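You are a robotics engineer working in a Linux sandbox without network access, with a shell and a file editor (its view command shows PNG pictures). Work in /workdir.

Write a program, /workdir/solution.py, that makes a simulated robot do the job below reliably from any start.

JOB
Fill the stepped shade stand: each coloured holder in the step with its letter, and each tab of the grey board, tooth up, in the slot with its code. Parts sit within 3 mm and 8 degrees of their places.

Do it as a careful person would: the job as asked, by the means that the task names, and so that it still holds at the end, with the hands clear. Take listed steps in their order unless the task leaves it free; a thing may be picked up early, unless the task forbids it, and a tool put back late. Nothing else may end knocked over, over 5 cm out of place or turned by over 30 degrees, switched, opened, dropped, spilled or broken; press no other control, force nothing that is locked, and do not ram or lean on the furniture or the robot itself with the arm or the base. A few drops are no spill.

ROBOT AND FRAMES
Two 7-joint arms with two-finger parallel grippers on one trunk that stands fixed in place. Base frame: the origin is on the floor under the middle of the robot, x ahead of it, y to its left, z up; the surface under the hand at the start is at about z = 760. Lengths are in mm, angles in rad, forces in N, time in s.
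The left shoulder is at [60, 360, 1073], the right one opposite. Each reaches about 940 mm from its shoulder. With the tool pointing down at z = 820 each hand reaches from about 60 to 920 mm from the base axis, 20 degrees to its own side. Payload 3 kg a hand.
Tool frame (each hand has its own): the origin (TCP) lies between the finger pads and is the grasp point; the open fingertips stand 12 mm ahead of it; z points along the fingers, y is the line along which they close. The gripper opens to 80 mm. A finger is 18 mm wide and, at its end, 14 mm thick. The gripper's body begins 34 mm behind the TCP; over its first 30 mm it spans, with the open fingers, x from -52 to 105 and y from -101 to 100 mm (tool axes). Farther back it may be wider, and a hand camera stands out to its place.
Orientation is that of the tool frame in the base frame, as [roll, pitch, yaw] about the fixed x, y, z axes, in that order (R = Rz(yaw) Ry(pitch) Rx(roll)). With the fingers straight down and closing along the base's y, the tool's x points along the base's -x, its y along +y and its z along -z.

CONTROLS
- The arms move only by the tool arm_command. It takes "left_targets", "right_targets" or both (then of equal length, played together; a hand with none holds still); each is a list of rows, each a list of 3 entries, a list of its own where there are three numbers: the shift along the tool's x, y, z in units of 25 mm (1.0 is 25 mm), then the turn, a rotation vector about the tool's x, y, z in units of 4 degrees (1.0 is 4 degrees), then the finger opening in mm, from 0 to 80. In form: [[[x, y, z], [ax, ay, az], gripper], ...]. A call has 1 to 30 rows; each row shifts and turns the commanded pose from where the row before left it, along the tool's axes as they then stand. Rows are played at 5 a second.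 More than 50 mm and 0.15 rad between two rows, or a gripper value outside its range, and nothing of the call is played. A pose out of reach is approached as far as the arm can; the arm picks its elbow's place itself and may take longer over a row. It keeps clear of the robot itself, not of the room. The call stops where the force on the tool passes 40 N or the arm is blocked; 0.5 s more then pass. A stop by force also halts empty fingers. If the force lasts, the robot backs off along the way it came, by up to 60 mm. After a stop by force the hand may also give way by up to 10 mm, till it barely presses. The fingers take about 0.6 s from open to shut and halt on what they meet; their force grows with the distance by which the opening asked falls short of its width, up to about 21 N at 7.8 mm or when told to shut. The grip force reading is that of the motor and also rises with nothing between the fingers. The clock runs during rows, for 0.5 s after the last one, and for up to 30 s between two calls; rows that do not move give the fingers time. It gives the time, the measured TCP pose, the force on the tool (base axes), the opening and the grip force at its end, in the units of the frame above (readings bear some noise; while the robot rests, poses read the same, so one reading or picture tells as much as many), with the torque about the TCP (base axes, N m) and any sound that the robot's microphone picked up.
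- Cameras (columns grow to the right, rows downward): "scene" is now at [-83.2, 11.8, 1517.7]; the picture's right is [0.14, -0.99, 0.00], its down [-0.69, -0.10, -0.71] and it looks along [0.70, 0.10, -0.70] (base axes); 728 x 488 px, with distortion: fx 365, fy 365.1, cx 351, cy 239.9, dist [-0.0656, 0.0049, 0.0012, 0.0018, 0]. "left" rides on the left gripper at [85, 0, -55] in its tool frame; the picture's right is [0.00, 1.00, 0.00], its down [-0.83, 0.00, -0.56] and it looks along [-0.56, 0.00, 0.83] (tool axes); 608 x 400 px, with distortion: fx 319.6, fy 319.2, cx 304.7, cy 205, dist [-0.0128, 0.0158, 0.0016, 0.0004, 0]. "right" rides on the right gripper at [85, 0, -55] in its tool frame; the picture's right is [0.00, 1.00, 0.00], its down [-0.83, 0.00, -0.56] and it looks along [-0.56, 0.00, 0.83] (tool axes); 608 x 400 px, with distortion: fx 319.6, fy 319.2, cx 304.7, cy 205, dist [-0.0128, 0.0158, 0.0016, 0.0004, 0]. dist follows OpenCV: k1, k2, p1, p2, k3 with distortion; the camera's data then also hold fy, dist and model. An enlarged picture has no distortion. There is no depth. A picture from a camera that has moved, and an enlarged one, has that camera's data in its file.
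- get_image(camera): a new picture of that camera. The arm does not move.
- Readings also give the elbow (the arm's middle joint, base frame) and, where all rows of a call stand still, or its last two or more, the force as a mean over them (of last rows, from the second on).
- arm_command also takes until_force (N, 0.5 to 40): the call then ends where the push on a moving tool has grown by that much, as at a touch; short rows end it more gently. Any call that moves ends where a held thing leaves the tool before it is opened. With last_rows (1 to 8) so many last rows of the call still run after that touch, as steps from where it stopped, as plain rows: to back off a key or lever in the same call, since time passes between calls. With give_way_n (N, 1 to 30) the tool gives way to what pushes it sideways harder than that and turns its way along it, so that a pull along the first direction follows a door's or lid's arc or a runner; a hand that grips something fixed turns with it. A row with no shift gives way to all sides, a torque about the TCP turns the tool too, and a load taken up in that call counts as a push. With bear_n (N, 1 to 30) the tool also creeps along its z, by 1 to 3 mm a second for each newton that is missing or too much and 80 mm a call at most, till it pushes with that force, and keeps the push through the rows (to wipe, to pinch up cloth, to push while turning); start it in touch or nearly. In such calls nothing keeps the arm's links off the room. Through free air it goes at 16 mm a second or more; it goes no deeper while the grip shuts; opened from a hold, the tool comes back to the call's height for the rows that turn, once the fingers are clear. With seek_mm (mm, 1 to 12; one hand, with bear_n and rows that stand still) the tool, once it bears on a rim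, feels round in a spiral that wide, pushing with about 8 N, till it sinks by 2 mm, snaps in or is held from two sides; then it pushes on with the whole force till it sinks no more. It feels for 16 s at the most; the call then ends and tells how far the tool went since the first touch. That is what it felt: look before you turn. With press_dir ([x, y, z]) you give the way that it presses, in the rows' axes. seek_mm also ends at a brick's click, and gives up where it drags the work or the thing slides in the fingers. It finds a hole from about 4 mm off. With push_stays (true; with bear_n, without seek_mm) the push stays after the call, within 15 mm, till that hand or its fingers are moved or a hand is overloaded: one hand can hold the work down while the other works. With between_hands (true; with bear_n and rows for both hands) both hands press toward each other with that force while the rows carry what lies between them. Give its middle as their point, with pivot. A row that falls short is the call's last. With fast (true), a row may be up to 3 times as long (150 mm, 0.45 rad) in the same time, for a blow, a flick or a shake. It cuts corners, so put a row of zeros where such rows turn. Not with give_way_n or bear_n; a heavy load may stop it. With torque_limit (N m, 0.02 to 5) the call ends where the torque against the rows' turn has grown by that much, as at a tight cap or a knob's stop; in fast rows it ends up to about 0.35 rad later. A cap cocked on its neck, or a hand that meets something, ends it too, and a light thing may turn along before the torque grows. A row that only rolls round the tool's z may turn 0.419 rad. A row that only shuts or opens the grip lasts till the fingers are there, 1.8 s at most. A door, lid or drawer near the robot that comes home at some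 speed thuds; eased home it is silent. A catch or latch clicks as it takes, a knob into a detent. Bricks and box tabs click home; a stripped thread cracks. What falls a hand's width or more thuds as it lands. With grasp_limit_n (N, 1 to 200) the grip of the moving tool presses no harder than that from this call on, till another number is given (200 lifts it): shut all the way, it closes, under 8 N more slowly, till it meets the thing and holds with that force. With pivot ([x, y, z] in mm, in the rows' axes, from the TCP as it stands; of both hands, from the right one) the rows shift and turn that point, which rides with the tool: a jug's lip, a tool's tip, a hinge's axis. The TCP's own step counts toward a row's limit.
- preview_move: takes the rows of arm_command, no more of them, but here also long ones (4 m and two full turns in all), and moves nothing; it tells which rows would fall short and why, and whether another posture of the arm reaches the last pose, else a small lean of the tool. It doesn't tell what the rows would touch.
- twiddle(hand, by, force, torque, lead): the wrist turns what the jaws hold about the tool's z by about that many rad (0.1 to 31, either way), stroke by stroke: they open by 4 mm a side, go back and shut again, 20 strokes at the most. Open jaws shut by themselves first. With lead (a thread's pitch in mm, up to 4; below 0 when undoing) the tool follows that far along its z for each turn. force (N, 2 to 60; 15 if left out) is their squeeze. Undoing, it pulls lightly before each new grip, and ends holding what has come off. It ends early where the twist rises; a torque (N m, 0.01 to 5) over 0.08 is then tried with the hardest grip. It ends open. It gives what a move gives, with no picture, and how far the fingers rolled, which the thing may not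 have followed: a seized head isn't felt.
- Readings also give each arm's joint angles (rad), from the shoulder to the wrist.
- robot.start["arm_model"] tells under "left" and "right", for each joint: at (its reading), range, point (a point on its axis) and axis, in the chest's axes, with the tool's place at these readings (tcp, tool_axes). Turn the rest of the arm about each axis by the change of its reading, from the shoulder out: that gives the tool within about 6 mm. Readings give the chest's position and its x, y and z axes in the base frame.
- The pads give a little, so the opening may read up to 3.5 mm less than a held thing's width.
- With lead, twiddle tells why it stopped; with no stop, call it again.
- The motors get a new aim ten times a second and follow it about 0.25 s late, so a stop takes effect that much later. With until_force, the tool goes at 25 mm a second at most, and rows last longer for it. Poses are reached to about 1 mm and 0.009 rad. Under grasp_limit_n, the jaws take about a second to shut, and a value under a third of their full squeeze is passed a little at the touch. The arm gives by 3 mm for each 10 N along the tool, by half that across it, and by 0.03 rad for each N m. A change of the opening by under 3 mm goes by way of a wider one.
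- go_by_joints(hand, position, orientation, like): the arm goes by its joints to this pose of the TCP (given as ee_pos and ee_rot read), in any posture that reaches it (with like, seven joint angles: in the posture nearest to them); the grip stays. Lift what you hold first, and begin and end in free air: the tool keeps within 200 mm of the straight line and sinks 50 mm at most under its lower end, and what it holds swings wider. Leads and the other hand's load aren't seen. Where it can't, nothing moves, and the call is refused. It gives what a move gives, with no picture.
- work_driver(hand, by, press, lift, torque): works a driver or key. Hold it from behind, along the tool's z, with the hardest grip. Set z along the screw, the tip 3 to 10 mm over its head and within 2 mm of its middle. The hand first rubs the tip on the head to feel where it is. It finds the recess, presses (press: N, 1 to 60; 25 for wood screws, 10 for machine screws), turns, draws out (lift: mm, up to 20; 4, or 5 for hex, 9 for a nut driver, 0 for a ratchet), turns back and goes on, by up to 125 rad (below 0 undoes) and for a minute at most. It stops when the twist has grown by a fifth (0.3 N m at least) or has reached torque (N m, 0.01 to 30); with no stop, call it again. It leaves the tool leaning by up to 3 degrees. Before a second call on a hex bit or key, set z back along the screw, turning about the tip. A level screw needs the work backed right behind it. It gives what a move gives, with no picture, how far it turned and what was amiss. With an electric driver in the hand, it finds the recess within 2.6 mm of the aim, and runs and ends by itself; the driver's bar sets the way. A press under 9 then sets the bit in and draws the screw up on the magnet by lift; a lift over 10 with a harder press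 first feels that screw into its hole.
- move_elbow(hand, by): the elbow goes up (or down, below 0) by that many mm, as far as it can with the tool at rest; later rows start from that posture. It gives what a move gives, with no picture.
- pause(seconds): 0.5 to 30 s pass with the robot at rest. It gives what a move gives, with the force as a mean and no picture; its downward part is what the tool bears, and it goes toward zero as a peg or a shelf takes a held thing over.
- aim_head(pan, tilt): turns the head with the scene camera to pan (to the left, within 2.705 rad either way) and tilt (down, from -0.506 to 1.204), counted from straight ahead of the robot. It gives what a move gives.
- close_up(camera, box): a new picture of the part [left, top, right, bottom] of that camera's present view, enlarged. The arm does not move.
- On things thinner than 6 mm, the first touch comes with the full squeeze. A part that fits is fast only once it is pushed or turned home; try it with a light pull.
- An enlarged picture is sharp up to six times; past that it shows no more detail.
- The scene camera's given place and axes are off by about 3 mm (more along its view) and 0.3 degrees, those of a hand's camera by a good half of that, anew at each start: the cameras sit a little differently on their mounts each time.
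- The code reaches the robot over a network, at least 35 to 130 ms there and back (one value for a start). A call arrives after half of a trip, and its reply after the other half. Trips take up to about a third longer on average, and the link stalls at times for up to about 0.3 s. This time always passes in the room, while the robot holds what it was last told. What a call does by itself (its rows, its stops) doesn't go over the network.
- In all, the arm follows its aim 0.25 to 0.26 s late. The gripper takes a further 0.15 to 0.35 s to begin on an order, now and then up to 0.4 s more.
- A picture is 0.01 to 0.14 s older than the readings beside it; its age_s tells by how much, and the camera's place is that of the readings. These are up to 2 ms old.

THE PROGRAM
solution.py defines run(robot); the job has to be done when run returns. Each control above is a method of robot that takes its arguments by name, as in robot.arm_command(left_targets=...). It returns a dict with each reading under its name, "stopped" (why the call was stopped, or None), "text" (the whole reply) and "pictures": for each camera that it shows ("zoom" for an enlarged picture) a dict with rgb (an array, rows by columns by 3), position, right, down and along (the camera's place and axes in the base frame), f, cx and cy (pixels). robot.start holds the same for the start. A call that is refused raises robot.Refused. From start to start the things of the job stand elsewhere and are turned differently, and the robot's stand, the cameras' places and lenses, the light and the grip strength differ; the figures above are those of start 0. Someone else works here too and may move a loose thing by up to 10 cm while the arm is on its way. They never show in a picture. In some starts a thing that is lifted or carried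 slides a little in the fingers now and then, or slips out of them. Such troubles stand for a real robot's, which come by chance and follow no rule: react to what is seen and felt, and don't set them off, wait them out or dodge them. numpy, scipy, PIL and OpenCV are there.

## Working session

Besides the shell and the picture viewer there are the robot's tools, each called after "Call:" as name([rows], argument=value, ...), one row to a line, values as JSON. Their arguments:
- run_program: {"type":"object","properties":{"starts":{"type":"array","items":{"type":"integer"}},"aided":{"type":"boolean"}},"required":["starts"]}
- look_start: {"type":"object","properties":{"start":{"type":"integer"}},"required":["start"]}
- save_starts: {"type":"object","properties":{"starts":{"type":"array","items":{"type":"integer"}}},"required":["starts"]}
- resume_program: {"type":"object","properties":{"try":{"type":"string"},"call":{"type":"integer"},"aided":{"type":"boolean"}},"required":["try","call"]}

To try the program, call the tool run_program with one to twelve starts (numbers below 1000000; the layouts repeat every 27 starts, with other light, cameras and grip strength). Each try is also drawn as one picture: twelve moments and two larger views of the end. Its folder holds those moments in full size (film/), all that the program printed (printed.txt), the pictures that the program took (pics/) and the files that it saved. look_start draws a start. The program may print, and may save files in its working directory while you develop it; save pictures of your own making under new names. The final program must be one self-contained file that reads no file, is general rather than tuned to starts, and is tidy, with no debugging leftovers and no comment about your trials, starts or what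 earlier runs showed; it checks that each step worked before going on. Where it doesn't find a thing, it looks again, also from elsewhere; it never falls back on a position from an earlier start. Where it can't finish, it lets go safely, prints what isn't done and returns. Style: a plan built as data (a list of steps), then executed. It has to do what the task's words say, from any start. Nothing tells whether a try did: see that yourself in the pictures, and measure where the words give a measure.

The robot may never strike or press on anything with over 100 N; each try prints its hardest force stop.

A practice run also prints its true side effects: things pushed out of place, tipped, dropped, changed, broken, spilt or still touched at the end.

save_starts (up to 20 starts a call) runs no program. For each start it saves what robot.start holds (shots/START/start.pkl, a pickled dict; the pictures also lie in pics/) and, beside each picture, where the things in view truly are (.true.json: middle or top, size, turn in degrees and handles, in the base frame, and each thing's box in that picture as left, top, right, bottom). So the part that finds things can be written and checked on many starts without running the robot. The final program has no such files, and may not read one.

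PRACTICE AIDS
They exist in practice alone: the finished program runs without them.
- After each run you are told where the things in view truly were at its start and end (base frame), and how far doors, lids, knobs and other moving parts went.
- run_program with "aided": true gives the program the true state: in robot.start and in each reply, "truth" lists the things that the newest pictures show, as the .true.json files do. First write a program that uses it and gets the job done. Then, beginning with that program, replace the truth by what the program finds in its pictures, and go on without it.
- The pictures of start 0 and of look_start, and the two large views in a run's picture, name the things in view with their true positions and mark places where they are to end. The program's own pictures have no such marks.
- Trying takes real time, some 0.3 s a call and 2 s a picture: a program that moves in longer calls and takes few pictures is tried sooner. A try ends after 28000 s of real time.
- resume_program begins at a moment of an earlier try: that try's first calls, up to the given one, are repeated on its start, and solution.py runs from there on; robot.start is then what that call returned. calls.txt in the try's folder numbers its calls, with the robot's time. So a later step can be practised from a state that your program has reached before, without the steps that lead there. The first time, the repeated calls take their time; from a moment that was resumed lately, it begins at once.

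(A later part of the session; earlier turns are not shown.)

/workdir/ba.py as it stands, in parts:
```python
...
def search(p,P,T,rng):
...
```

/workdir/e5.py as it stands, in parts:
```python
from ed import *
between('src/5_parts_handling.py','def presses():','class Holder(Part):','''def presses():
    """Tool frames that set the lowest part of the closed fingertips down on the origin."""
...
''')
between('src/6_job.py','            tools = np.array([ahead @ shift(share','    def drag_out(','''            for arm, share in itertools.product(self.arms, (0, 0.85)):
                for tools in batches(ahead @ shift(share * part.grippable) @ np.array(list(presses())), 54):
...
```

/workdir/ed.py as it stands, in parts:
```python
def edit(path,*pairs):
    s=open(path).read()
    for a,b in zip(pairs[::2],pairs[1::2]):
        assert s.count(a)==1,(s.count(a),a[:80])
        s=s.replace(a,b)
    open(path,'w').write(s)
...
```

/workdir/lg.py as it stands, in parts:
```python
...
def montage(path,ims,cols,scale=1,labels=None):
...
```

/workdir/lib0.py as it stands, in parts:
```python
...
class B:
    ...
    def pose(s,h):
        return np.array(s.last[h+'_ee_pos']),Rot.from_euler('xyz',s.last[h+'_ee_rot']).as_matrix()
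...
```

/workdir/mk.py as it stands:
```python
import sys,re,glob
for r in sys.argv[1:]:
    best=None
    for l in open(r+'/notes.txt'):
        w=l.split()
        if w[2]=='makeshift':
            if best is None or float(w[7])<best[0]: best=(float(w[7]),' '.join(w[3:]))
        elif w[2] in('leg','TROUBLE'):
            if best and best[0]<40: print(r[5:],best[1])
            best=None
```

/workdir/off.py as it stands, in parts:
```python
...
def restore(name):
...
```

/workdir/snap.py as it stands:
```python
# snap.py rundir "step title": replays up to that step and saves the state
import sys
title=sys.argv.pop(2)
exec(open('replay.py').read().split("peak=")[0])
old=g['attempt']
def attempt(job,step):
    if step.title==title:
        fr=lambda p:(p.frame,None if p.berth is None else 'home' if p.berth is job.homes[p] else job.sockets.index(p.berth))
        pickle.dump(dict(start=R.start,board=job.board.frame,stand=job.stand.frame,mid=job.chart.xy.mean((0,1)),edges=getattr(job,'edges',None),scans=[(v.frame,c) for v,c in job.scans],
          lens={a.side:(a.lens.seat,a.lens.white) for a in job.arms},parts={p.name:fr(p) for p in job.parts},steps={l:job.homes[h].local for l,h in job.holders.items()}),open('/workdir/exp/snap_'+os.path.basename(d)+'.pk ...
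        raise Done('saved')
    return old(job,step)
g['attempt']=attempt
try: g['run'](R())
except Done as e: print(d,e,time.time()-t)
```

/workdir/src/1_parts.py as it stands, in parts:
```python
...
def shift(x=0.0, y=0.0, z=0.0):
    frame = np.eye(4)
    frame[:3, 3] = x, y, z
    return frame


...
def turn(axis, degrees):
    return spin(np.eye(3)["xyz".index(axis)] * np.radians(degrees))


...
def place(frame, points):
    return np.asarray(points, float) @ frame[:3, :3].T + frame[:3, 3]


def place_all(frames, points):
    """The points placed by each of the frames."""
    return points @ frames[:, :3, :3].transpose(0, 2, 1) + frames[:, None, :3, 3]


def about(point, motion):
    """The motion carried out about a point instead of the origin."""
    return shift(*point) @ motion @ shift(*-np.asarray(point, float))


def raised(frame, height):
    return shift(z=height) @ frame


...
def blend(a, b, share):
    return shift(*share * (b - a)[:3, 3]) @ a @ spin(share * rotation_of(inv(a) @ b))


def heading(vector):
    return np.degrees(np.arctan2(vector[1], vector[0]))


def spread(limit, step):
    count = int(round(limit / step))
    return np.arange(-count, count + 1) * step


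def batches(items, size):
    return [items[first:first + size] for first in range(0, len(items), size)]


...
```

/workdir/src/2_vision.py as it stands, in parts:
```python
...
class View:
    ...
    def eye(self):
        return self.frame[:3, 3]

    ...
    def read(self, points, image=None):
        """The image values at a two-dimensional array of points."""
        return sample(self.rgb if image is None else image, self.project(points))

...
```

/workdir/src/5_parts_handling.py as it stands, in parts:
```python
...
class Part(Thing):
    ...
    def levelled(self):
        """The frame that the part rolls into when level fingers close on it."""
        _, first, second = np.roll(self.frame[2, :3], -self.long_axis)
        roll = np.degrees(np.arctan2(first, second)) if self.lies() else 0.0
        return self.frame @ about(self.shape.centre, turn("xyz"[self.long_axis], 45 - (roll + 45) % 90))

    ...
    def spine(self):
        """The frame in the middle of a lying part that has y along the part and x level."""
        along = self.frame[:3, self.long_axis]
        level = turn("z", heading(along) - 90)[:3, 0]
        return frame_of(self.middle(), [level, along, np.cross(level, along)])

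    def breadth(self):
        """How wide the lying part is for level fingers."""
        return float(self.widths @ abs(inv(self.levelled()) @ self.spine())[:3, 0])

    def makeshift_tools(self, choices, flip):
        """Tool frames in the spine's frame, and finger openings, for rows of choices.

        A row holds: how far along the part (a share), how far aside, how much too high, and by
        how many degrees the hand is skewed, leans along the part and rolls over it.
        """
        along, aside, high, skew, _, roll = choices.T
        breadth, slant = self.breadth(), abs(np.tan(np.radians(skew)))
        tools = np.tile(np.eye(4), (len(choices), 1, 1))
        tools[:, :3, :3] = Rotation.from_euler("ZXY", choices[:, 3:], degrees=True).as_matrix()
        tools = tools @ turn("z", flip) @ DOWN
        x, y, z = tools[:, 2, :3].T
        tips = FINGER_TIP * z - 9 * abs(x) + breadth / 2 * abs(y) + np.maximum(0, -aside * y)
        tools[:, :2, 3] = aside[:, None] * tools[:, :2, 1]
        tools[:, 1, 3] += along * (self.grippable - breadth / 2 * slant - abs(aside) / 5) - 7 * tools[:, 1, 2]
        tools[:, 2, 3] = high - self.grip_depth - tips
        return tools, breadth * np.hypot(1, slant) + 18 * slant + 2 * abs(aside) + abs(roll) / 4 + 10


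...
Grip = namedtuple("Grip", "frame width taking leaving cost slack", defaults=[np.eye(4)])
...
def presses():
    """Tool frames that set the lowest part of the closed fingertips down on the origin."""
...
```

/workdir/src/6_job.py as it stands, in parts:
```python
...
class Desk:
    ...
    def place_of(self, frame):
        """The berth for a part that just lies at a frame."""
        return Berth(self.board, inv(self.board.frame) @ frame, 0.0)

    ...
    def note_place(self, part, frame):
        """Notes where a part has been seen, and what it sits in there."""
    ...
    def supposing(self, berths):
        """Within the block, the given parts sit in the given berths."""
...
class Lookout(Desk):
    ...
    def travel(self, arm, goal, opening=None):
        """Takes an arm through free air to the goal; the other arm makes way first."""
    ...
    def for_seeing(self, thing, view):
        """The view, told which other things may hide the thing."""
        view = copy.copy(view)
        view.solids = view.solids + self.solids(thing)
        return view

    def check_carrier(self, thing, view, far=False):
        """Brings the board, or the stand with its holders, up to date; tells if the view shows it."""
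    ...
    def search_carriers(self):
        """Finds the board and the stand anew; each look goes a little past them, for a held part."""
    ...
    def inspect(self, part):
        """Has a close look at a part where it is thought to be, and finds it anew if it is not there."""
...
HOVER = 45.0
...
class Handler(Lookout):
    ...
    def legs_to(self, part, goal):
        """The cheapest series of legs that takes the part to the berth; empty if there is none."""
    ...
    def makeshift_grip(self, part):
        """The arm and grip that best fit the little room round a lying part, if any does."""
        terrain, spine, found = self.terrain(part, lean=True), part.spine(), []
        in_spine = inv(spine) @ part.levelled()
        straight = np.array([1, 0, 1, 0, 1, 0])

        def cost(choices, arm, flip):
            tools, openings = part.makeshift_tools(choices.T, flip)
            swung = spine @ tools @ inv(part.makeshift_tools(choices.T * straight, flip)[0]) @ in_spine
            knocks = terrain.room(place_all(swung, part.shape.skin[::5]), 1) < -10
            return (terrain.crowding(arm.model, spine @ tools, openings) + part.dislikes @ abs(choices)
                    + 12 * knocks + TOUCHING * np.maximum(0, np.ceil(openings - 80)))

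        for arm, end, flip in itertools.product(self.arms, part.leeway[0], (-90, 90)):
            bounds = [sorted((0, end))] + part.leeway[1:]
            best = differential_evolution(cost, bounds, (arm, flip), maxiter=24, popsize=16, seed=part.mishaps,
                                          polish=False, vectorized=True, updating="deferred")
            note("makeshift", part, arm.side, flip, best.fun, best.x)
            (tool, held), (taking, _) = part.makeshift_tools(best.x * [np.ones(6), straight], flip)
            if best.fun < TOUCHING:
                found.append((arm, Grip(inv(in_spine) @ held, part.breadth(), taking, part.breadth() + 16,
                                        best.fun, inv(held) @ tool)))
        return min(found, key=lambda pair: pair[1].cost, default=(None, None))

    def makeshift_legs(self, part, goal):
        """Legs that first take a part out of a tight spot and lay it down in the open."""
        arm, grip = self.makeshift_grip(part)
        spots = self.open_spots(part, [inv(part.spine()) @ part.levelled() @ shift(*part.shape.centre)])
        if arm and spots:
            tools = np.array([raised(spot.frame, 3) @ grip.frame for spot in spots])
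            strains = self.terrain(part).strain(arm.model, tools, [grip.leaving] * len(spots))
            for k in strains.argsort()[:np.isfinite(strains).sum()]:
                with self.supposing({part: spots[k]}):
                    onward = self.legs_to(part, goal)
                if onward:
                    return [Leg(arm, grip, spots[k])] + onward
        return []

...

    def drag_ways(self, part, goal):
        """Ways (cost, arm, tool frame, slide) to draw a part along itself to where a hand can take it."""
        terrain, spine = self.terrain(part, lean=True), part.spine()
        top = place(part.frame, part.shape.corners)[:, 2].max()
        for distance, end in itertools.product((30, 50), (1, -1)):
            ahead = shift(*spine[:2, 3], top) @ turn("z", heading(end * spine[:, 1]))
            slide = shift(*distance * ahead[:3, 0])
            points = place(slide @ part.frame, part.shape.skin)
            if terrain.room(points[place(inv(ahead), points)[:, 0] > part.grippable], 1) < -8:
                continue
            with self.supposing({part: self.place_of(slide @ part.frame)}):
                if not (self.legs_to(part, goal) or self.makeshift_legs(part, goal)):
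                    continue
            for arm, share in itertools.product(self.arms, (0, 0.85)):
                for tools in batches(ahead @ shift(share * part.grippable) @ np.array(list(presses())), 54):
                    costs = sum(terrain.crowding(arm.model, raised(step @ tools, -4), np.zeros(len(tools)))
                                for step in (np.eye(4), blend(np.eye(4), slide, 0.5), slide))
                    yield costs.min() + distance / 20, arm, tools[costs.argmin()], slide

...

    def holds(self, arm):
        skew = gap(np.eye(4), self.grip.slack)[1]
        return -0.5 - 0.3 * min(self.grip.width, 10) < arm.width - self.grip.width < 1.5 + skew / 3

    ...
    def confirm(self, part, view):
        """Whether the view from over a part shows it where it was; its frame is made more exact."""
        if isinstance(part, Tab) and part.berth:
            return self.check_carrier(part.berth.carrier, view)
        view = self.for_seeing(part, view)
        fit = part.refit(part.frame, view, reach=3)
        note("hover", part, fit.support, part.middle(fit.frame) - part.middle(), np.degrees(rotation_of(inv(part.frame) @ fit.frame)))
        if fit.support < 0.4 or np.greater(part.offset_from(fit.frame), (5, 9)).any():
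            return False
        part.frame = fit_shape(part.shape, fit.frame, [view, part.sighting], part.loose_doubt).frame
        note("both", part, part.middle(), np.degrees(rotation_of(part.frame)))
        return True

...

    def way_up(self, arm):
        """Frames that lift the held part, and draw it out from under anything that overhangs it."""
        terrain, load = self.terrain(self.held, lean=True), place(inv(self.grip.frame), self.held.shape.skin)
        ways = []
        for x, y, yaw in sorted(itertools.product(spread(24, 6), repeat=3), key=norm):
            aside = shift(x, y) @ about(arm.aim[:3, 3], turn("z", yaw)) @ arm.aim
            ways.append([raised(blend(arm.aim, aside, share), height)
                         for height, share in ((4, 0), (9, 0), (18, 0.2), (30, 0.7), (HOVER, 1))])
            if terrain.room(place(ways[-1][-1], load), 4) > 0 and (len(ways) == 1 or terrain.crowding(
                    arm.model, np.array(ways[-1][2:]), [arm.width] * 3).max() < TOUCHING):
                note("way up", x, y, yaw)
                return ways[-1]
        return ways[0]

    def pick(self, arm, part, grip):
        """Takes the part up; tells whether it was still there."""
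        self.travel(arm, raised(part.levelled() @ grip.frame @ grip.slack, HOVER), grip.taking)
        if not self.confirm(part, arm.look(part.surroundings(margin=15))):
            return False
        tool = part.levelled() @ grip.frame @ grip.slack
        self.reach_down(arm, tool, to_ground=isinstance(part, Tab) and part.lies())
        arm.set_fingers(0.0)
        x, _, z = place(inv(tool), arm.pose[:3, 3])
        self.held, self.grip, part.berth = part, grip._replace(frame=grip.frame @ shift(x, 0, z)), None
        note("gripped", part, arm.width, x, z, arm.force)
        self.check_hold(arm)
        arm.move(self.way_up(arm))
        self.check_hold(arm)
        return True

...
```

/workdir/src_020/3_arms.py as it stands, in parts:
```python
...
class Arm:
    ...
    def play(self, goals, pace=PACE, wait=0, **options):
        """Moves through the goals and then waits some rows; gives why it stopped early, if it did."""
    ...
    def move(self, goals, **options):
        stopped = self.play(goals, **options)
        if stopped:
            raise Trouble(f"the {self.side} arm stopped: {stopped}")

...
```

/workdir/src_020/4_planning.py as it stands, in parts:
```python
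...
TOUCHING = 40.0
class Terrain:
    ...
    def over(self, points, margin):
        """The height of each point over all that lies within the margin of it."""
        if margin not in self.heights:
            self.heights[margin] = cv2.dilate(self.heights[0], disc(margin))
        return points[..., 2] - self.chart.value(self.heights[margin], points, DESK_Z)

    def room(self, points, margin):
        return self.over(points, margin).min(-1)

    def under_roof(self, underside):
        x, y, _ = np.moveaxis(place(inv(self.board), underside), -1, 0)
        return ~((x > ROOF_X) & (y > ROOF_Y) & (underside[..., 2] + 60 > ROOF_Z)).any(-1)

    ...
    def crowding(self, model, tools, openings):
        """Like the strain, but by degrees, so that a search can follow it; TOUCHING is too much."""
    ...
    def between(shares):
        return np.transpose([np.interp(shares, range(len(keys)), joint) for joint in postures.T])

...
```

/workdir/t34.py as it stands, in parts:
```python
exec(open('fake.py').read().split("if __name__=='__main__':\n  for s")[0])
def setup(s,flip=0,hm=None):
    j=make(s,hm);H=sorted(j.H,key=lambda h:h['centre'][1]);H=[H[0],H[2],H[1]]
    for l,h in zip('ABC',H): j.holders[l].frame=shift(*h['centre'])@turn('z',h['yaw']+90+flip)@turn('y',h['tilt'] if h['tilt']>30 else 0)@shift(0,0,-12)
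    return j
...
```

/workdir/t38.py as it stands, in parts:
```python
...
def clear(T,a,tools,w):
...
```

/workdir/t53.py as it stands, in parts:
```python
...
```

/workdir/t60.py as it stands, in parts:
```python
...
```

```bash
cd /workdir; python3 mk.py runs/01[7-9]_* runs/02* 2>&1 | cut -c1-200 | head -50; for r in runs/019* runs/020* runs/021*; do echo $r $(( ${r##*start} % 27 )) $(grep -a "] search holder" $r/notes.txt | awk '$6>0.7' | head -3 | sed 's/.*search holder //' | awk '{print $1, $6,$7,$8, "|"}'); done
```

```text
017_start33 holder A right 90 7.36 [-0.4, 21.88, 1.82, -0.69, -3.0, -7.14]
017_start34 holder A right 90 7.27 [-0.99, 0.82, 7.34, -9.24, 6.9, 7.7]
017_start45 holder C right -90 7.28 [-0.08, -14.99, 2.94, -18.8, 40.66, -10.16]
017_start53 holder A left -90 5.26 [-1.0, -1.06, 0.68, 8.3, 48.63, 3.99]
018_start36 holder A right 90 3.28 [0.91, 0.24, 0.36, -3.01, -48.5, 2.06]
018_start44 holder C left 90 3.11 [0.98, 0.59, 0.68, -1.07, -45.3, 1.67]
019_start139 holder A right -90 3.62 [-0.79, -13.33, 0.37, -0.9, 49.77, -0.6]
020_start166 holder A right -90 2.83 [-0.99, -1.25, 0.05, -0.12, 45.45, 0.81]
020_start168 holder A right 90 5.64 [-0.77, 21.01, 0.17, 1.48, -16.75, -7.1]
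020_start169 holder A right 90 9.24 [-0.96, -2.36, 3.22, -9.94, 10.58, 12.4]
020_start171 holder C left 90 39.42 [1.0, -7.28, 5.91, 44.17, -26.38, 3.81]
020_start171 holder C right 90 30.51 [0.98, -8.03, 5.31, 44.21, -29.02, -1.97]
020_start180 holder C right -90 8.43 [0.09, -0.19, 2.6, -7.99, 37.78, -16.52]
020_start188 holder A left -90 4.51 [-0.99, -3.58, 0.52, 0.48, 44.58, 7.16]
020_start198 holder A right 90 2.6 [0.94, -1.06, 0.06, 0.13, -43.89, -0.46]
020_start198 holder C right 90 36.89 [0.89, -4.91, 6.61, 39.42, -27.0, -2.46]
021_start216 tab B1 left -90 20.26 [-0.94, 17.84, 2.83, -2.67, -1.63, -0.06]
021_start216 tab B1 left -90 20.34 [-0.92, 15.74, 2.98, -4.71, -1.23, -0.23]
021_start216 tab B1 right -90 17.16 [-0.51, 22.41, 2.98, -13.8, 17.21, -0.45]
021_start216 tab B1 right 90 17.6 [-0.96, 7.57, 2.99, -8.85, 31.15, -0.45]
021_start216 tab B1 left 90 5.11 [-0.99, 0.63, 2.76, -4.11, -3.84, -0.41]
021_start216 tab B1 left 90 5.15 [-0.99, 0.89, 2.94, -4.93, -4.42, -0.41]
021_start216 tab B1 right -90 4.78 [-0.99, -0.16, 3.0, -6.4, -1.67, 0.06]
021_start216 tab B1 right 90 4.81 [-0.94, -0.25, 2.88, -6.74, -2.12, -0.39]
021_start216 tab B1 left 90 5.2 [-0.96, 0.37, 2.94, -6.56, -3.75, -0.13]
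021_start216 tab B1 left 90 5.23 [-0.96, 0.27, 2.93, -7.21, -3.08, 0.32]
021_start216 tab B1 left -90 5.38 [-0.99, 0.76, 2.84, -3.2, -1.71, -0.01]
021_start216 tab B1 right 90 4.68 [-0.96, 0.37, 3.0, -7.16, -1.32, -0.31]
021_start216 tab B1 left 90 5.95 [-0.97, 8.28, 2.73, -14.06, -3.36, -0.22]
021_start216 tab B1 left 90 5.49 [-1.0, 3.16, 2.79, -8.23, -2.66, -0.08]
021_start216 tab B1 left 90 5.09 [-0.99, -0.05, 2.96, -4.66, -4.33, -0.31]
021_start216 tab B1 right 90 4.75 [-0.97, 1.03, 2.95, -6.4, -1.52, -0.21]
021_start216 tab B1 right 90 4.94 [-0.99, 1.39, 2.96, -4.72, -2.26, -0.3]
021_start216 tab B1 left 90 5.21 [-0.97, 0.87, 2.72, -6.24, -3.37, -0.08]
021_start216 tab B1 left 90 6.07 [-0.94, 8.55, 2.84, -16.2, -3.59, -0.36]
021_start216 tab B1 left 90 5.18 [-0.96, -0.5, 2.96, -5.37, -3.93, -0.28]
021_start217 tab A4 right 90 5.14 [-0.26, 21.87, 2.97, -23.76, 1.42, -0.25]
021_start217 tab A4 right 90 6.79 [-0.4, 16.21, 2.4, -21.77, -1.82, -0.48]
021_start217 tab A4 right 90 6.78 [-0.07, 20.18, 2.73, -23.5, 0.23, -0.32]
021_start217 tab A4 right 90 6.65 [-0.32, 15.58, 2.59, -23.59, -1.52, -0.22]
021_start217 tab A4 right 90 6.65 [-0.32, 15.58, 2.59, -23.59, -1.52, -0.22]
021_start217 tab A4 right 90 6.72 [-0.46, 15.09, 2.65, -21.18, -1.53, -0.41]
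021_start217 tab A4 right 90 6.79 [-0.23, 18.29, 2.99, -23.17, -0.29, -0.38]
021_start217 tab A4 right 90 6.85 [-0.4, 15.21, 2.47, -22.09, -2.8, -0.22]
021_start217 tab A4 right -90 15.51 [0.34, 11.47, 1.02, -22.42, 6.22, -0.45]
021_start217 tab A4 right -90 25.16 [-0.12, 0.45, 2.76, -23.41, -2.76, 0.44]
021_start217 tab A4 right -90 14.74 [0.3, 13.15, 2.98, -21.66, 5.58, -0.4]
021_start217 tab A4 right 90 16.82 [0.26, -19.43, 0.62, -18.08, 10.63, -0.31]
021_start217 tab A4 right -90 14.01 [-0.0, 9.41, 2.93, -23.76, -2.15, -0.0]
021_start217 tab A4 right -90 15.91 [0.46, 13.04, 2.27, -23.3, 6.32, 0.31]
runs/019_start136 1 A [4.08, 0.39, -6.53] | C [-1.23, -0.06, 5.48] | C [-1.24, -4.46, 5.09] |
runs/019_start139 4 A [-1.75, 0.34, -44.82] | B [-2.05, -0.56, -48.39] | C [-1.29, -0.81, -0.34] |
runs/019_start140 5 A [-1.59, 0.15, 16.91] | B [-0.49, -9.81, -159.95] | C [-1.49, -0.21, -49.76] |
runs/019_start145 10 A [1.3, -4.43, 161.53] | B [-0.35, -3.41, 70.94] | C [-3.09, -3.01, -0.96] |
runs/019_start146 11 A [-3.22, 0.33, 81.55] | B [5.41, -0.28, -110.68] | C [-3.15, 3.91, 93.96] |
runs/019_start148 13 A [1.87, -6.75, 156.36] | B [0.58, -1.77, -98.25] | C [-0.22, -2.76, -0.04] |
runs/019_start149 14 A [1.13, -3.66, 158.01] | B [-3.09, 0.17, 114.13] | C [-1.24, -0.5, -0.44] |
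runs/019_start150 15 A [0.48, -2.89, -30.43] | B [-7.73, -0.31, 6.6] | C [-0.37, 0.58, -132.85] |
runs/019_start151 16
runs/019_start155 20 A [-1.61, 0.07, -8.18] | B [0.52, 0.58, -136.58] | C [0.94, -1.81, -167.32] |
runs/019_start157 22 A [-0.17, -13.38, -18.75] | B [-0.52, -10.39, -163.42] | C [-1.18, -1.01, -0.21] |
runs/019_start160 25 A [-1.54, 0.0, -76.93] | B [0.31, -1.54, -154.18] | C [0.65, -3.09, -175.57] |
runs/020_start166 4 A [-2.17, 0.52, -44.69] | B [-1.89, -0.51, -48.39] | C [-1.02, -0.98, -0.26] |
runs/020_start168 6 A [2.39, 0.52, -23.21] | B [-1.76, 1.02, 112.88] | C [-0.73, -4.63, -89.06] |
runs/020_start169 7 A [0.27, 0.42, -91.29] | B [-2.15, -2.78, -93.45] | C [1.38, -2.44, -166.19] |
runs/020_start171 9 A [0.7, 1.4, 135.09] | B [-2.44, -0.24, -25.49] | C [-3.92, 59.63, 7.32] |
runs/020_start178 16 A [-1.18, -0.5, -111.33] | B [-0.46, 2.15, 168.88] | C [-2.82, 1.39, 81.82] |
runs/020_start180 18 A [-1.8, -0.31, 44.38] | B [-1.29, -0.21, -26.21] | C [-1.74, -0.46, 33.48] |
runs/020_start188 26 A [2.92, 1.48, -107.19] | B [2.89, -1.07, -176.27] | C [-1.43, -0.81, -0.5] |
runs/020_start198 9 A [-0.08, 0.91, 135.21] | B [-1.41, -0.32, -25.17] | C [-3.75, 59.71, 7.23] |
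runs/021_start216 0 A [-2.24, -0.19, 75.94] | B [12.53, -7.52, -134.64] | C [-0.76, -1.95, -0.06] |
runs/021_start217 1 A [3.84, 0.31, -6.62] | B [10.21, -88.99, 9.25] | B [10.01, -90.45, 9.88] |
runs/021_start221 5
runs/021_start225 9 A [-0.32, 0.6, 135.31] | B [-1.46, -0.23, -25.19] | C [-4.1, 59.99, 6.82] |
runs/021_start229 13 A [2.54, -5.77, 156.49] | B [0.86, -2.11, -98.15] | C [-0.9, -1.9, -0.2] |
runs/021_start252 9 A [-0.1, 1.03, 135.29] | B [-1.8, -0.21, -25.22] | C [-4.0, 59.72, 6.76] |
```

```bash
cd /workdir; export OMP_NUM_THREADS=1; (timeout 500 python3 snap.py runs/021_start225 "seat holder A" 2>&1 | tail -1) & (timeout 500 python3 snap.py runs/021_start252 "seat holder A" 2>&1 | tail -1); wait; grep -n "def top" -A22 t34.py
```

```text
/workdir/runs/021_start252 saved 96.30449104309082
/workdir/runs/021_start225 saved 97.3798291683197
6:def top(j,k=0.9,x0=290,y0=40,extra=(),lean=False):
7-    T=j.terrain(lean=lean);u,v=np.meshgrid(np.arange(608),np.arange(400));B=j.board.frame
8-    h=j.chart.value(T.heights[0],place(B,np.dstack([(x0-v/k),(y0-u/k),0*u])),760)-760
9-    im=cv2.applyColorMap(np.uint8(np.clip(h*1.1+15,0,255)),cv2.COLORMAP_TURBO)[:,:,::-1].copy();im[h<1]=0
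10-    for P in extra:
11-        for p in place(inv(B),P): cv2.circle(im,(int((y0-p[1])*k),int((x0-p[0])*k)),0,(255,255,255))
12-    return im
13-if __name__=='__main__':
14-    S=[6,7,23,26,17,9,18,21];ims=[]
15-    for s in S:
16-        j=setup(s);ims.append(top(j));print(s,j.board.frame[:2,3],[(place(inv(j.board.frame),h['centre']).round().tolist(),h['yaw'],h['tilt']) for h in j.H])
17-    lg.montage('v/a.png',ims,3,0.66,S)
```

```bash
cd /workdir; export OMP_NUM_THREADS=1; cat > t69.py <<'E'
exec(open('t60.py').read().split("if __name__=='__main__':\n  for g")[0])
LOG=[]
def note(*a):
    if a[0]=='makeshift': LOG.append(a)
ims=[]
for name in sys.argv[1:]:
    j=restore(name);h=j.holders['C']
    for o in j.holders.values():
        if o is not h: j.note_place(o,j.homes[o].frame)
    f0=h.frame;ims+=[top(j,1.9,240,30,lean=l) for l in (0,1)]
    d=h.spine()[:3,1]*np.sign(h.spine()[1,1]);d[2]=0
    for dist in (35,50,65,80):
        h.frame=shift(*d*dist)@f0;LOG.clear();t=time.time();L=j.legs_to(h,j.homes[h]);j.makeshift_grip(h)
        print(name,dist,len(L),[(a[2],a[3],round(a[4],1),a[5].round(1).tolist()) for a in sorted(LOG,key=lambda a:a[4])[:2]],round(time.time()-t))
lg.montage('v/%s.png'%sys.argv[1],ims,2,1)
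E
(python3 t69.py 020_start171 021_start225 > /tmp/a.txt 2>&1 &  python3 t69.py 020_start198 021_start252 > /tmp/b.txt 2>&1; wait); cat /tmp/a.txt /tmp/b.txt
```

```text
020_start171 35 0 [('right', 90, np.float64(5.3), [1.0, 20.5, 2.8, -0.5, -15.5, 1.4]), ('left', -90, np.float64(8.0), [1.0, -21.5, 4.9, -0.2, -15.3, 0.1])] 28
020_start171 50 0 [('right', 90, np.float64(16.9), [0.6, 18.6, 3.3, -0.2, -16.5, 1.8]), ('left', -90, np.float64(18.7), [0.7, -19.3, 4.2, 0.1, -12.7, 2.2])] 27
020_start171 65 0 [('right', 90, np.float64(16.7), [0.3, 18.2, 4.4, 0.0, -15.3, 2.0]), ('right', 90, np.float64(17.3), [-0.0, 0.4, 4.0, -8.4, -20.6, -8.3])] 31
020_start171 80 0 [('right', 90, np.float64(16.4), [0.0, 22.2, 3.4, 0.3, -12.9, 2.2]), ('right', 90, np.float64(16.6), [-0.0, 22.5, 4.0, -0.8, -16.5, 0.6])] 26
021_start225 35 0 [('right', 90, np.float64(5.4), [1.0, 19.0, 4.6, 0.1, -13.7, 1.4]), ('left', -90, np.float64(8.9), [1.0, -18.9, 3.6, -1.5, -12.1, 1.1])] 27
021_start225 50 0 [('right', 90, np.float64(17.0), [0.6, 19.1, 2.9, -0.2, -13.7, 3.2]), ('right', -90, np.float64(19.8), [0.8, -20.9, 3.3, 3.4, -9.0, 5.9])] 28
021_start225 65 0 [('right', 90, np.float64(15.6), [-0.0, 1.1, 4.2, -6.2, -21.7, -7.8]), ('right', 90, np.float64(16.9), [0.3, 21.1, 2.4, -0.4, -12.2, 4.4])] 26
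021_start225 80 0 [('right', 90, np.float64(16.6), [-0.1, 20.7, 2.7, 0.0, -12.6, 4.6]), ('right', 90, np.float64(18.4), [0.0, 22.0, 4.5, 0.5, -13.8, 5.4])] 25
020_start198 35 0 [('right', 90, np.float64(5.9), [1.0, 20.5, 4.0, -0.8, -17.3, 2.9]), ('left', -90, np.float64(8.7), [1.0, -22.0, 3.6, 0.6, -14.4, 1.7])] 33
020_start198 50 0 [('left', -90, np.float64(18.0), [0.3, -2.6, 4.0, -8.3, -13.2, -7.9]), ('right', 90, np.float64(18.3), [0.5, 17.5, 3.0, 0.2, -16.3, 0.0])] 28
020_start198 65 0 [('right', 90, np.float64(16.2), [-0.1, 1.5, 3.7, -9.5, -17.4, -7.8]), ('right', 90, np.float64(16.9), [0.3, 20.4, 4.4, -0.3, -15.7, 1.2])] 30
020_start198 80 0 [('right', 90, np.float64(16.7), [-0.0, 21.6, 3.2, -0.5, -14.4, 3.0]), ('right', 90, np.float64(16.7), [0.0, 21.3, 4.6, 0.4, -14.0, 2.0])] 28
021_start252 35 0 [('right', 90, np.float64(5.8), [0.8, 15.6, 4.9, -2.1, -17.8, 1.2]), ('left', -90, np.float64(8.5), [1.0, -19.0, 4.3, 1.1, -14.2, 1.0])] 24
021_start252 50 0 [('right', 90, np.float64(12.3), [0.4, 1.1, 4.1, -9.4, -7.4, -4.7]), ('right', -90, np.float64(19.5), [0.7, -20.5, 4.3, 0.2, -10.5, 5.6])] 26
021_start252 65 0 [('right', 90, np.float64(12.0), [-0.0, 2.0, 4.9, -8.9, -15.1, -5.6]), ('left', -90, np.float64(14.4), [-0.0, -2.8, 4.1, -10.2, -14.9, -8.4])] 27
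021_start252 80 0 [('left', -90, np.float64(14.8), [-0.4, -3.2, 4.5, -9.8, -13.7, -8.3]), ('right', 90, np.float64(16.8), [-0.2, 18.8, 4.2, -0.2, -17.5, 2.2])] 25
```

View /workdir/v/020_start198.png

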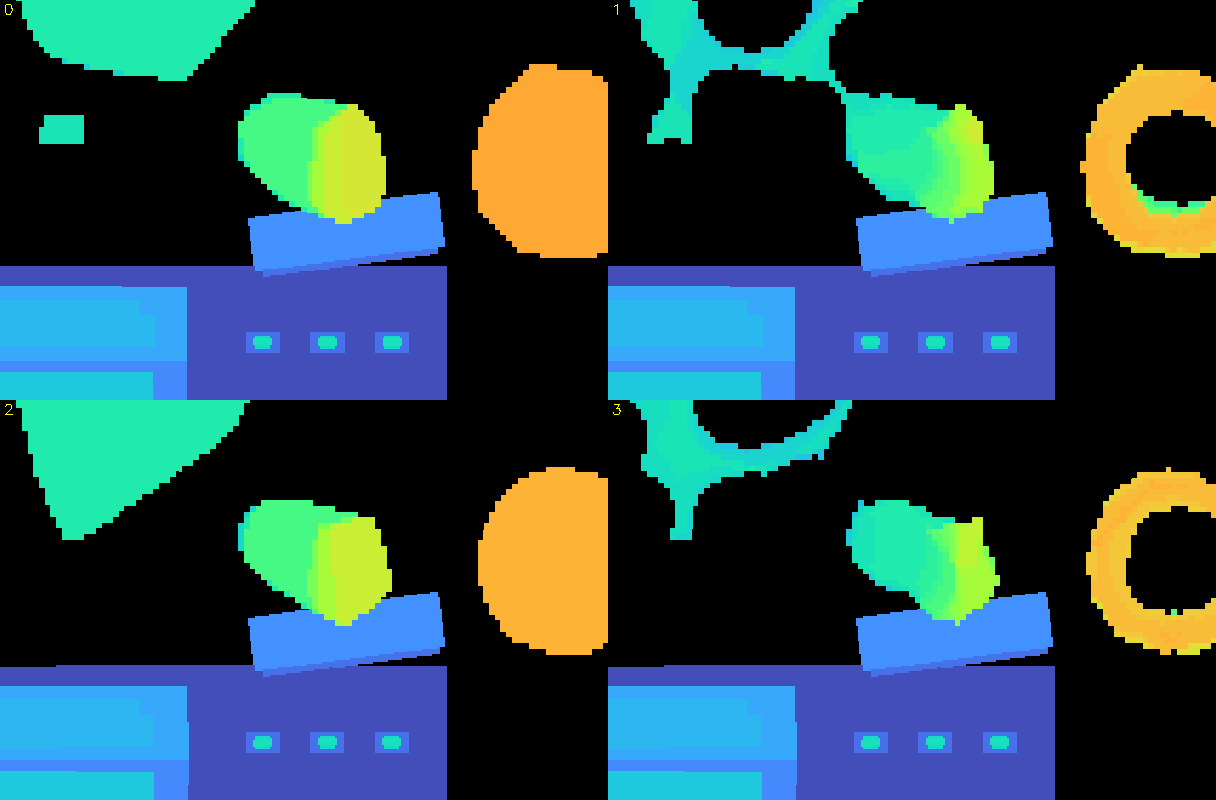

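```bash
cd /workdir; export OMP_NUM_THREADS=1; cat ed.py; cp -r src src_021; python3 - <<'E'
from ed import *
edit('src/5_parts_handling.py', "abs(aside) / 5) - 7", "abs(aside) / 2) - 7")
edit('src/4_planning.py', '''    def under_roof(self, underside):''', '''    def bumping(self, points):
        """How unwelcome it is to slide a part with these points to here: into something, or up an edge."""
        depths = -self.over(points, 1)
        return 12 * (depths > 10).any(-1) + 100 * (depths > 3.5).mean(-1)

    def under_roof(self, underside):''')
edit('src/6_job.py', '''            knocks = terrain.room(place_all(swung, part.shape.skin[::5]), 1) < -10
            return (terrain.crowding(arm.model, spine @ tools, openings) + part.dislikes @ abs(choices)
                    + 12 * knocks + TOUCHING * np.maximum(0, np.ceil(openings - 80)))
''', '''            return (terrain.crowding(arm.model, spine @ tools, openings) + part.dislikes @ abs(choices)
                    + terrain.bumping(place_all(swung, part.shape.skin[::5]))
                    + TOUCHING * np.maximum(0, np.ceil(openings - 80)))
''')
between('src/6_job.py', '    def drag_ways(', '    def holds(', '''    def slides(self, part, goal):
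        """Motions along the desk, long ones first, after which a hand could take the part to the goal."""
        terrain, spine = self.terrain(part, lean=True), part.spine()
        skin = place(part.frame, part.shape.skin)
        for distance, end in itertools.product((60, 30), (1, -1)):
            tip = skin[end * place(inv(spine), skin)[:, 1] > part.grippable - 4]
            ways = [shift(*turn("z", heading(end * spine[:, 1]) + veer)[:3, 0] * distance) for veer in (0, -9, 9)]
            slide = min(ways, key=lambda way: terrain.bumping(place(way, tip)))
            if terrain.room(place(slide, tip), 1) > -8:
                with self.supposing({part: self.place_of(slide @ part.frame)}):
                    helpful = self.legs_to(part, goal) or self.makeshift_legs(part, goal)
                if helpful:
                    yield slide

    def drag_tools(self, part, slide):
        """Ways (cost, arm, tool frame) to set the closed fingertips on a part for the slide."""
        terrain, spine = self.terrain(part, lean=True), part.spine()
        top = place(part.frame, part.shape.corners)[:, 2].max()
        ahead = shift(*spine[:2, 3], top) @ turn("z", heading(spine[:, 1] * (spine[:3, 1] @ slide[:3, 3])))
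        for arm, share in itertools.product(self.arms, (0, 0.4, 0.8)):
            for tools in batches(ahead @ shift(share * part.grippable) @ np.array(list(presses())), 54):
                costs = sum(terrain.crowding(arm.model, raised(blend(np.eye(4), slide, done) @ tools, -4), 0 * tools[:, 0, 0])
                            for done in (0, 0.33, 0.67, 1))
                yield costs.min() + share, arm, tools[costs.argmin()]

    def drag_out(self, part, goal):
        """Draws a part out of a tight spot under the closed fingertips; tells if there was a way to."""
        for slide in self.slides(part, goal):
            cost, arm, tool = min(self.drag_tools(part, slide), key=lambda way: way[0])
            note("drag", part, cost, arm.side, tool[:3, 3], tool[:3, 2], heading(tool[:, 1]), slide[:3, 3])
            if cost < TOUCHING:
                self.travel(arm, raised(tool, HOVER), 0.0)
                if arm.play([raised(tool, -8)], pace=5, until_force=2):
                    arm.play([arm.aim] * 5 + [slide @ arm.aim], pace=4, bear_n=4, press_dir=(-tool[2, :3]).tolist())
                    note("dragged", arm.pose[:3, 3], arm.force)
                    part.frame = slide @ part.frame
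                arm.move([raised(arm.aim, HOVER)])
                self.inspect(part)
                return True
        return False

''')
between('src/6_job.py', '    def way_up(', '    def pick(', '''    def way_up(self, arm):
        """Frames that lift the held part, and draw it out from under anything that overhangs it."""
        terrain, load = self.terrain(self.held, lean=True), place(inv(self.grip.frame), self.held.shape.skin)
        best, fewest = None, np.inf
        for x, y, yaw in sorted(itertools.product(spread(42, 6), repeat=3), key=norm):
            aside = shift(x, y) @ about(arm.aim[:3, 3], turn("z", yaw)) @ arm.aim
            touches = (terrain.over(place(raised(aside, HOVER), load), 4) < 0).sum()
            if touches < 0.7 * fewest:
                way = np.array([raised(blend(arm.aim, aside, share), height)
                                for height, share in ((4, 0), (9, 0), (18, 0.2), (30, 0.7), (HOVER, 1))])
                if best is None or terrain.crowding(arm.model, way[2:], [arm.width] * 3).max() < TOUCHING:
                    best, fewest = way, touches
                    note("way up", x, y, yaw, touches)
            if fewest == 0:
                break
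        return best

''')
edit('src/6_job.py', '''            return self.check_carrier(part.berth.carrier, view)
        view = self.for_seeing(part, view)''', '''            in_place = self.check_carrier(part.berth.carrier, view)
            if not in_place:
                self.search_carriers()
            return in_place
        view = self.for_seeing(part, view)''')
E
cat > t70.py <<'E'
exec(open('t60.py').read().split("if __name__=='__main__':\n  for g")[0])
LOG=[]
def note(*a):
    if a[0]=='makeshift': LOG.append(a)
def show(): print('    ',[(a[2],a[3],round(float(a[4]),1),a[5].round(1).tolist()) for a in sorted(LOG,key=lambda a:a[4])[:2]]);LOG.clear()
for name in sys.argv[1:]:
    j=restore(name);h=j.holders['C']
    for o in j.holders.values():
        if o is not h: j.note_place(o,j.homes[o].frame)
    t=time.time()
    for sl in j.slides(h,j.homes[h]):
        c,a,tool=min(j.drag_tools(h,sl),key=lambda w:w[0]);print(name,sl[:3,3],round(c,1),a.side,place(inv(j.board.frame),tool[:3,3]),tool[:3,2],round(heading(tool[:,1])),round(time.time()-t));show()
        if c<40: break
E
(python3 t70.py 020_start171 021_start225 > /tmp/a.txt 2>&1 &  python3 t70.py 020_start198 021_start252 > /tmp/b.txt 2>&1; wait); cat /tmp/a.txt /tmp/b.txt
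```

```text
def edit(path,*pairs):
    s=open(path).read()
    for a,b in zip(pairs[::2],pairs[1::2]):
        assert s.count(a)==1,(s.count(a),a[:80])
        s=s.replace(a,b)
    open(path,'w').write(s)
def between(path,a,b,new):
    s=open(path).read();i=s.index(a);j=s.index(b,i) if b else len(s)
    open(path,'w').write(s[:i]+new+s[j:])
020_start171 [ 1.12 59.99  0.  ] 5.9 right [ 111.2  -127.28   42.6 ] [ 0.27 -0.32 -0.91] -107 55
     [('right', 90, 32.8, [0.3, 12.2, 4.3, -3.3, -18.1, -3.8]), ('right', -90, 37.0, [0.6, -21.3, 3.8, 6.2, -9.3, 3.1])]
021_start225 [ 1.47 59.98  0.  ] 8.3 right [ 111.13 -127.31   41.21] [ 0.27 -0.32 -0.91] -108 56
     [('right', 90, 37.4, [0.6, 21.5, 4.9, 2.4, -16.5, -0.2]), ('right', -90, 40.8, [0.6, -20.7, 4.2, 3.1, -6.7, 2.7])]
020_start198 [ 1.29 59.99  0.  ] 7.0 right [ 111.43 -126.98   41.62] [ 0.27 -0.32 -0.91] -107 53
     [('right', 90, 19.7, [0.2, 8.4, 5.0, -8.6, -11.5, -8.4]), ('right', -90, 65.6, [0.3, -10.9, 4.5, -3.3, -4.1, -3.8])]
021_start252 [ 1.57 59.98  0.  ] 7.1 right [ 111.69 -127.21   41.64] [ 0.27 -0.32 -0.91] -108 53
     [('right', 90, 15.9, [0.2, 7.8, 4.2, -8.2, -8.7, -4.3]), ('right', -90, 38.5, [0.6, -20.5, 1.7, 4.4, -13.1, 1.2])]
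```

```bash
cd /workdir; export OMP_NUM_THREADS=1; python3 - <<'E'
from ed import *
between('src/6_job.py', '        for arm, end, flip in itertools.product(self.arms, part.leeway[0]', '    def makeshift_legs(', '''        def search(arm, end, flip, share_aside=1.0):
            bounds = np.array([sorted((0, end)), np.multiply(part.leeway[1], share_aside), *part.leeway[2:]])
            best = differential_evolution(cost, bounds, (arm, flip), maxiter=24, popsize=16, seed=random,
                                          polish=False, vectorized=True, updating="deferred")
            note("makeshift", part, arm.side, flip, best.fun, best.x)
            return best.fun, best.x, (arm, end, flip)

        def best_of(results, count):
            return sorted(results, key=lambda result: result[0])[:count]

        found = best_of([search(*way) for way in itertools.product(self.arms, part.leeway[0], (-90, 90))], 3)
        if found[0][0] > 10:
            found += [search(*way, share_aside) for _, _, way in found for share_aside in (0.1, 0.4)]
        (least, choice, (arm, _, flip)), = best_of(found, 1)
        if least >= TOUCHING:
            return None, None
        (tool, held), (taking, _) = part.makeshift_tools(choice * [np.ones(6), straight], flip)
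        return arm, Grip(inv(in_spine) @ held, part.breadth(), taking, part.breadth() + 16, least, inv(held) @ tool)

''')
edit('src/6_job.py', '''        terrain, spine, found = self.terrain(part, lean=True), part.spine(), []
        in_spine = inv(spine) @ part.levelled()
''','''        terrain, spine = self.terrain(part, lean=True), part.spine()
        in_spine, random = inv(spine) @ part.levelled(), np.random.default_rng(part.mishaps)
''')
E
(python3 t70.py 020_start171 021_start225 > /tmp/a.txt 2>&1 &  python3 t70.py 020_start198 021_start252 > /tmp/b.txt 2>&1; wait); cat /tmp/a.txt /tmp/b.txt
```

```text
020_start171 [ 1.12 59.99  0.  ] 5.9 right [ 111.2  -127.28   42.6 ] [ 0.27 -0.32 -0.91] -107 75
     [('right', 90, 29.6, [0.2, 0.5, 4.8, -1.8, -17.9, -5.3]), ('right', 90, 30.6, [0.2, -0.5, 3.6, -0.3, -19.6, -5.6])]
021_start225 [ 1.47 59.98  0.  ] 8.3 right [ 111.13 -127.31   41.21] [ 0.27 -0.32 -0.91] -108 72
     [('right', 90, 38.4, [0.5, 22.0, 4.9, 0.2, -14.0, 0.1]), ('left', 90, 48.3, [0.2, 17.8, 3.9, -1.8, -24.0, -0.0])]
020_start198 [ 1.29 59.99  0.  ] 7.0 right [ 111.43 -126.98   41.62] [ 0.27 -0.32 -0.91] -107 75
     [('right', 90, 19.7, [0.2, 8.3, 3.9, -7.3, -12.6, -7.2]), ('right', 90, 31.9, [0.1, 1.5, 4.1, -9.4, -13.8, -9.2])]
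021_start252 [ 1.57 59.98  0.  ] 7.1 right [ 111.69 -127.21   41.64] [ 0.27 -0.32 -0.91] -108 74
     [('right', 90, 12.5, [0.1, 10.2, 4.4, -9.0, -13.1, -4.1]), ('right', 90, 17.1, [0.1, 6.3, 4.4, -10.1, -14.3, -4.7])]
```

```bash
cd /workdir; export OMP_NUM_THREADS=1; cat > t71.py <<'E'
exec(open('t60.py').read().split("if __name__=='__main__':\n  for g")[0])
LOG=[]
def note(*a):
    if a[0]=='makeshift': LOG.append(a)
def show(): print('    ',[(a[2],a[3],round(float(a[4]),1),a[5].round(1).tolist()) for a in sorted(LOG,key=lambda a:a[4])[:2]]);LOG.clear()
for name in sys.argv[1:]:
    j=restore(name);h=j.holders['C'];f0=h.frame
    for d in (0,40,55):
        h.frame=shift(y=d)@f0;j.makeshift_grip(h);print(name,d,end='');show()
E
(python3 t71.py 020_start171 021_start225 > /tmp/a.txt 2>&1 &  python3 t71.py 020_start198 021_start252 > /tmp/b.txt 2>&1; wait); cat /tmp/a.txt /tmp/b.txt
```

```text
020_start171 0     [('right', -90, 77.8, [-1.0, -8.0, 0.5, -2.9, 0.6, -0.4]), ('right', -90, 77.9, [-1.0, -9.2, 0.3, -3.2, 1.2, 0.6])]
020_start171 40     [('right', 90, 10.3, [0.9, 16.2, 3.3, 2.6, -20.6, 0.1]), ('left', -90, 12.9, [1.0, -17.0, 3.9, 3.7, -14.1, 0.1])]
020_start171 55     [('right', 90, 30.1, [0.7, 21.4, 3.7, 5.8, -18.2, 0.1]), ('right', 90, 31.6, [0.3, 0.8, 4.9, -5.8, -19.5, -8.0])]
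021_start225 0     [('right', -90, 78.1, [-1.0, -9.0, 1.7, -0.6, -1.2, -3.5]), ('right', -90, 79.0, [-1.0, -9.1, 2.2, -1.7, 2.4, -1.2])]
021_start225 40     [('right', 90, 12.0, [0.9, 16.2, 4.4, 1.1, -21.4, -0.7]), ('right', -90, 16.9, [0.9, -15.0, 4.6, 1.8, -11.8, 0.4])]
021_start225 55     [('right', 90, 32.3, [0.8, 22.1, 3.1, 2.8, -17.1, -0.7]), ('right', -90, 34.8, [0.8, -21.0, 4.5, 5.2, -6.3, 2.9])]
020_start198 0     [('right', -90, 78.7, [-1.0, -8.4, 0.7, -3.8, 0.3, -2.2]), ('right', -90, 78.7, [-1.0, -7.8, 0.6, -2.6, -0.8, 0.2])]
020_start198 40     [('right', 90, 16.4, [0.6, 6.1, 4.9, -8.3, -14.8, -9.0]), ('right', 90, 18.8, [0.7, 5.0, 4.7, -8.9, -10.7, -5.0])]
020_start198 55     [('right', 90, 31.4, [0.8, 21.4, 4.8, 3.0, -16.9, -1.0]), ('right', 90, 32.0, [0.2, -0.8, 4.2, -9.4, -13.1, -8.2])]
021_start252 0     [('right', -90, 78.8, [-1.0, -8.2, 1.7, -0.6, 1.2, -0.7]), ('right', -90, 80.0, [-1.0, -9.5, 0.5, -0.0, 5.3, -1.1])]
021_start252 40     [('right', 90, 12.6, [0.6, 3.7, 2.8, -10.1, -13.0, -5.0]), ('right', 90, 13.2, [0.9, 17.8, 3.5, 4.7, -19.6, 2.4])]
021_start252 55     [('right', 90, 14.6, [0.2, 5.5, 3.5, -11.3, -15.1, -5.7]), ('right', 90, 16.6, [0.3, 6.2, 2.7, -8.8, -11.2, -4.5])]
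```

```bash
cd /workdir; export OMP_NUM_THREADS=1; python3 - <<'E'
from ed import *
between('src/4_planning.py', '    def bumping(', '    def under_roof(', '''    def bumping(self, before, after):
        """How unwelcome it is to slide a part's points from here to there: into something, or up an edge."""
        depths = -self.over(after, 1) * (self.over(before, 1) > -3.5)
        return 8 * (depths > 10).any(-1) + np.minimum(16, 250 * (abs(depths - 7) < 3.5).mean(-1))

''')
edit('src/6_job.py', "terrain.bumping(place_all(swung, part.shape.skin[::5]))", "terrain.bumping(place(part.levelled(), skin), place_all(swung, skin))",
 "        straight = np.array([1, 0, 1, 0, 1, 0])\n", "        straight, skin = np.array([1, 0, 1, 0, 1, 0]), part.shape.skin[::5]\n",
 "terrain.bumping(place(way, tip))", "terrain.bumping(tip, place(way, tip))")
E
sed -i 's/for d in (0,40,55)/for d in (45,55)/' t71.py
(python3 t71.py 020_start171 021_start225 > /tmp/a.txt 2>&1 &  python3 t71.py 020_start198 021_start252 > /tmp/b.txt 2>&1; wait); cat /tmp/a.txt /tmp/b.txt
```

```text
020_start171 45     [('right', 90, 13.4, [0.7, 11.2, 3.3, 5.1, -20.2, -0.0]), ('right', 90, 16.3, [0.6, 4.5, 3.9, -3.6, -16.9, -5.5])]
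020_start171 55     [('right', 90, 16.3, [0.3, -0.7, 4.8, -4.6, -19.9, -6.2]), ('right', 90, 22.9, [0.3, -0.8, 4.4, -0.7, -18.3, -4.8])]
021_start225 45     [('right', -90, 23.1, [1.0, -16.0, 3.4, 5.0, -13.8, 1.0]), ('right', 90, 26.1, [0.9, 20.7, 3.8, 2.0, -15.9, 2.7])]
021_start225 55     [('right', 90, 31.0, [0.5, 21.0, 2.4, -0.8, -15.5, 2.5]), ('right', 90, 61.0, [0.3, 0.6, 4.0, -4.2, -16.3, -8.1])]
020_start198 45     [('right', 90, 13.3, [0.5, 1.6, 4.6, -9.1, -12.2, -9.4]), ('right', 90, 18.5, [0.9, 16.2, 4.9, 6.5, -21.4, -0.1])]
020_start198 55     [('right', 90, 16.9, [0.3, 0.8, 4.4, -8.3, -12.5, -8.5]), ('left', -90, 19.0, [0.3, -1.0, 4.9, -8.5, -14.4, -9.9])]
021_start252 45     [('right', 90, 11.4, [0.4, -0.2, 4.3, -9.4, -18.9, -6.7]), ('right', 90, 13.2, [0.4, 0.7, 4.9, -10.4, -12.5, -8.7])]
021_start252 55     [('right', 90, 12.5, [0.1, 1.3, 3.7, -10.0, -18.4, -7.2]), ('right', 90, 12.7, [0.3, 5.4, 4.8, -10.0, -8.5, -4.1])]
```

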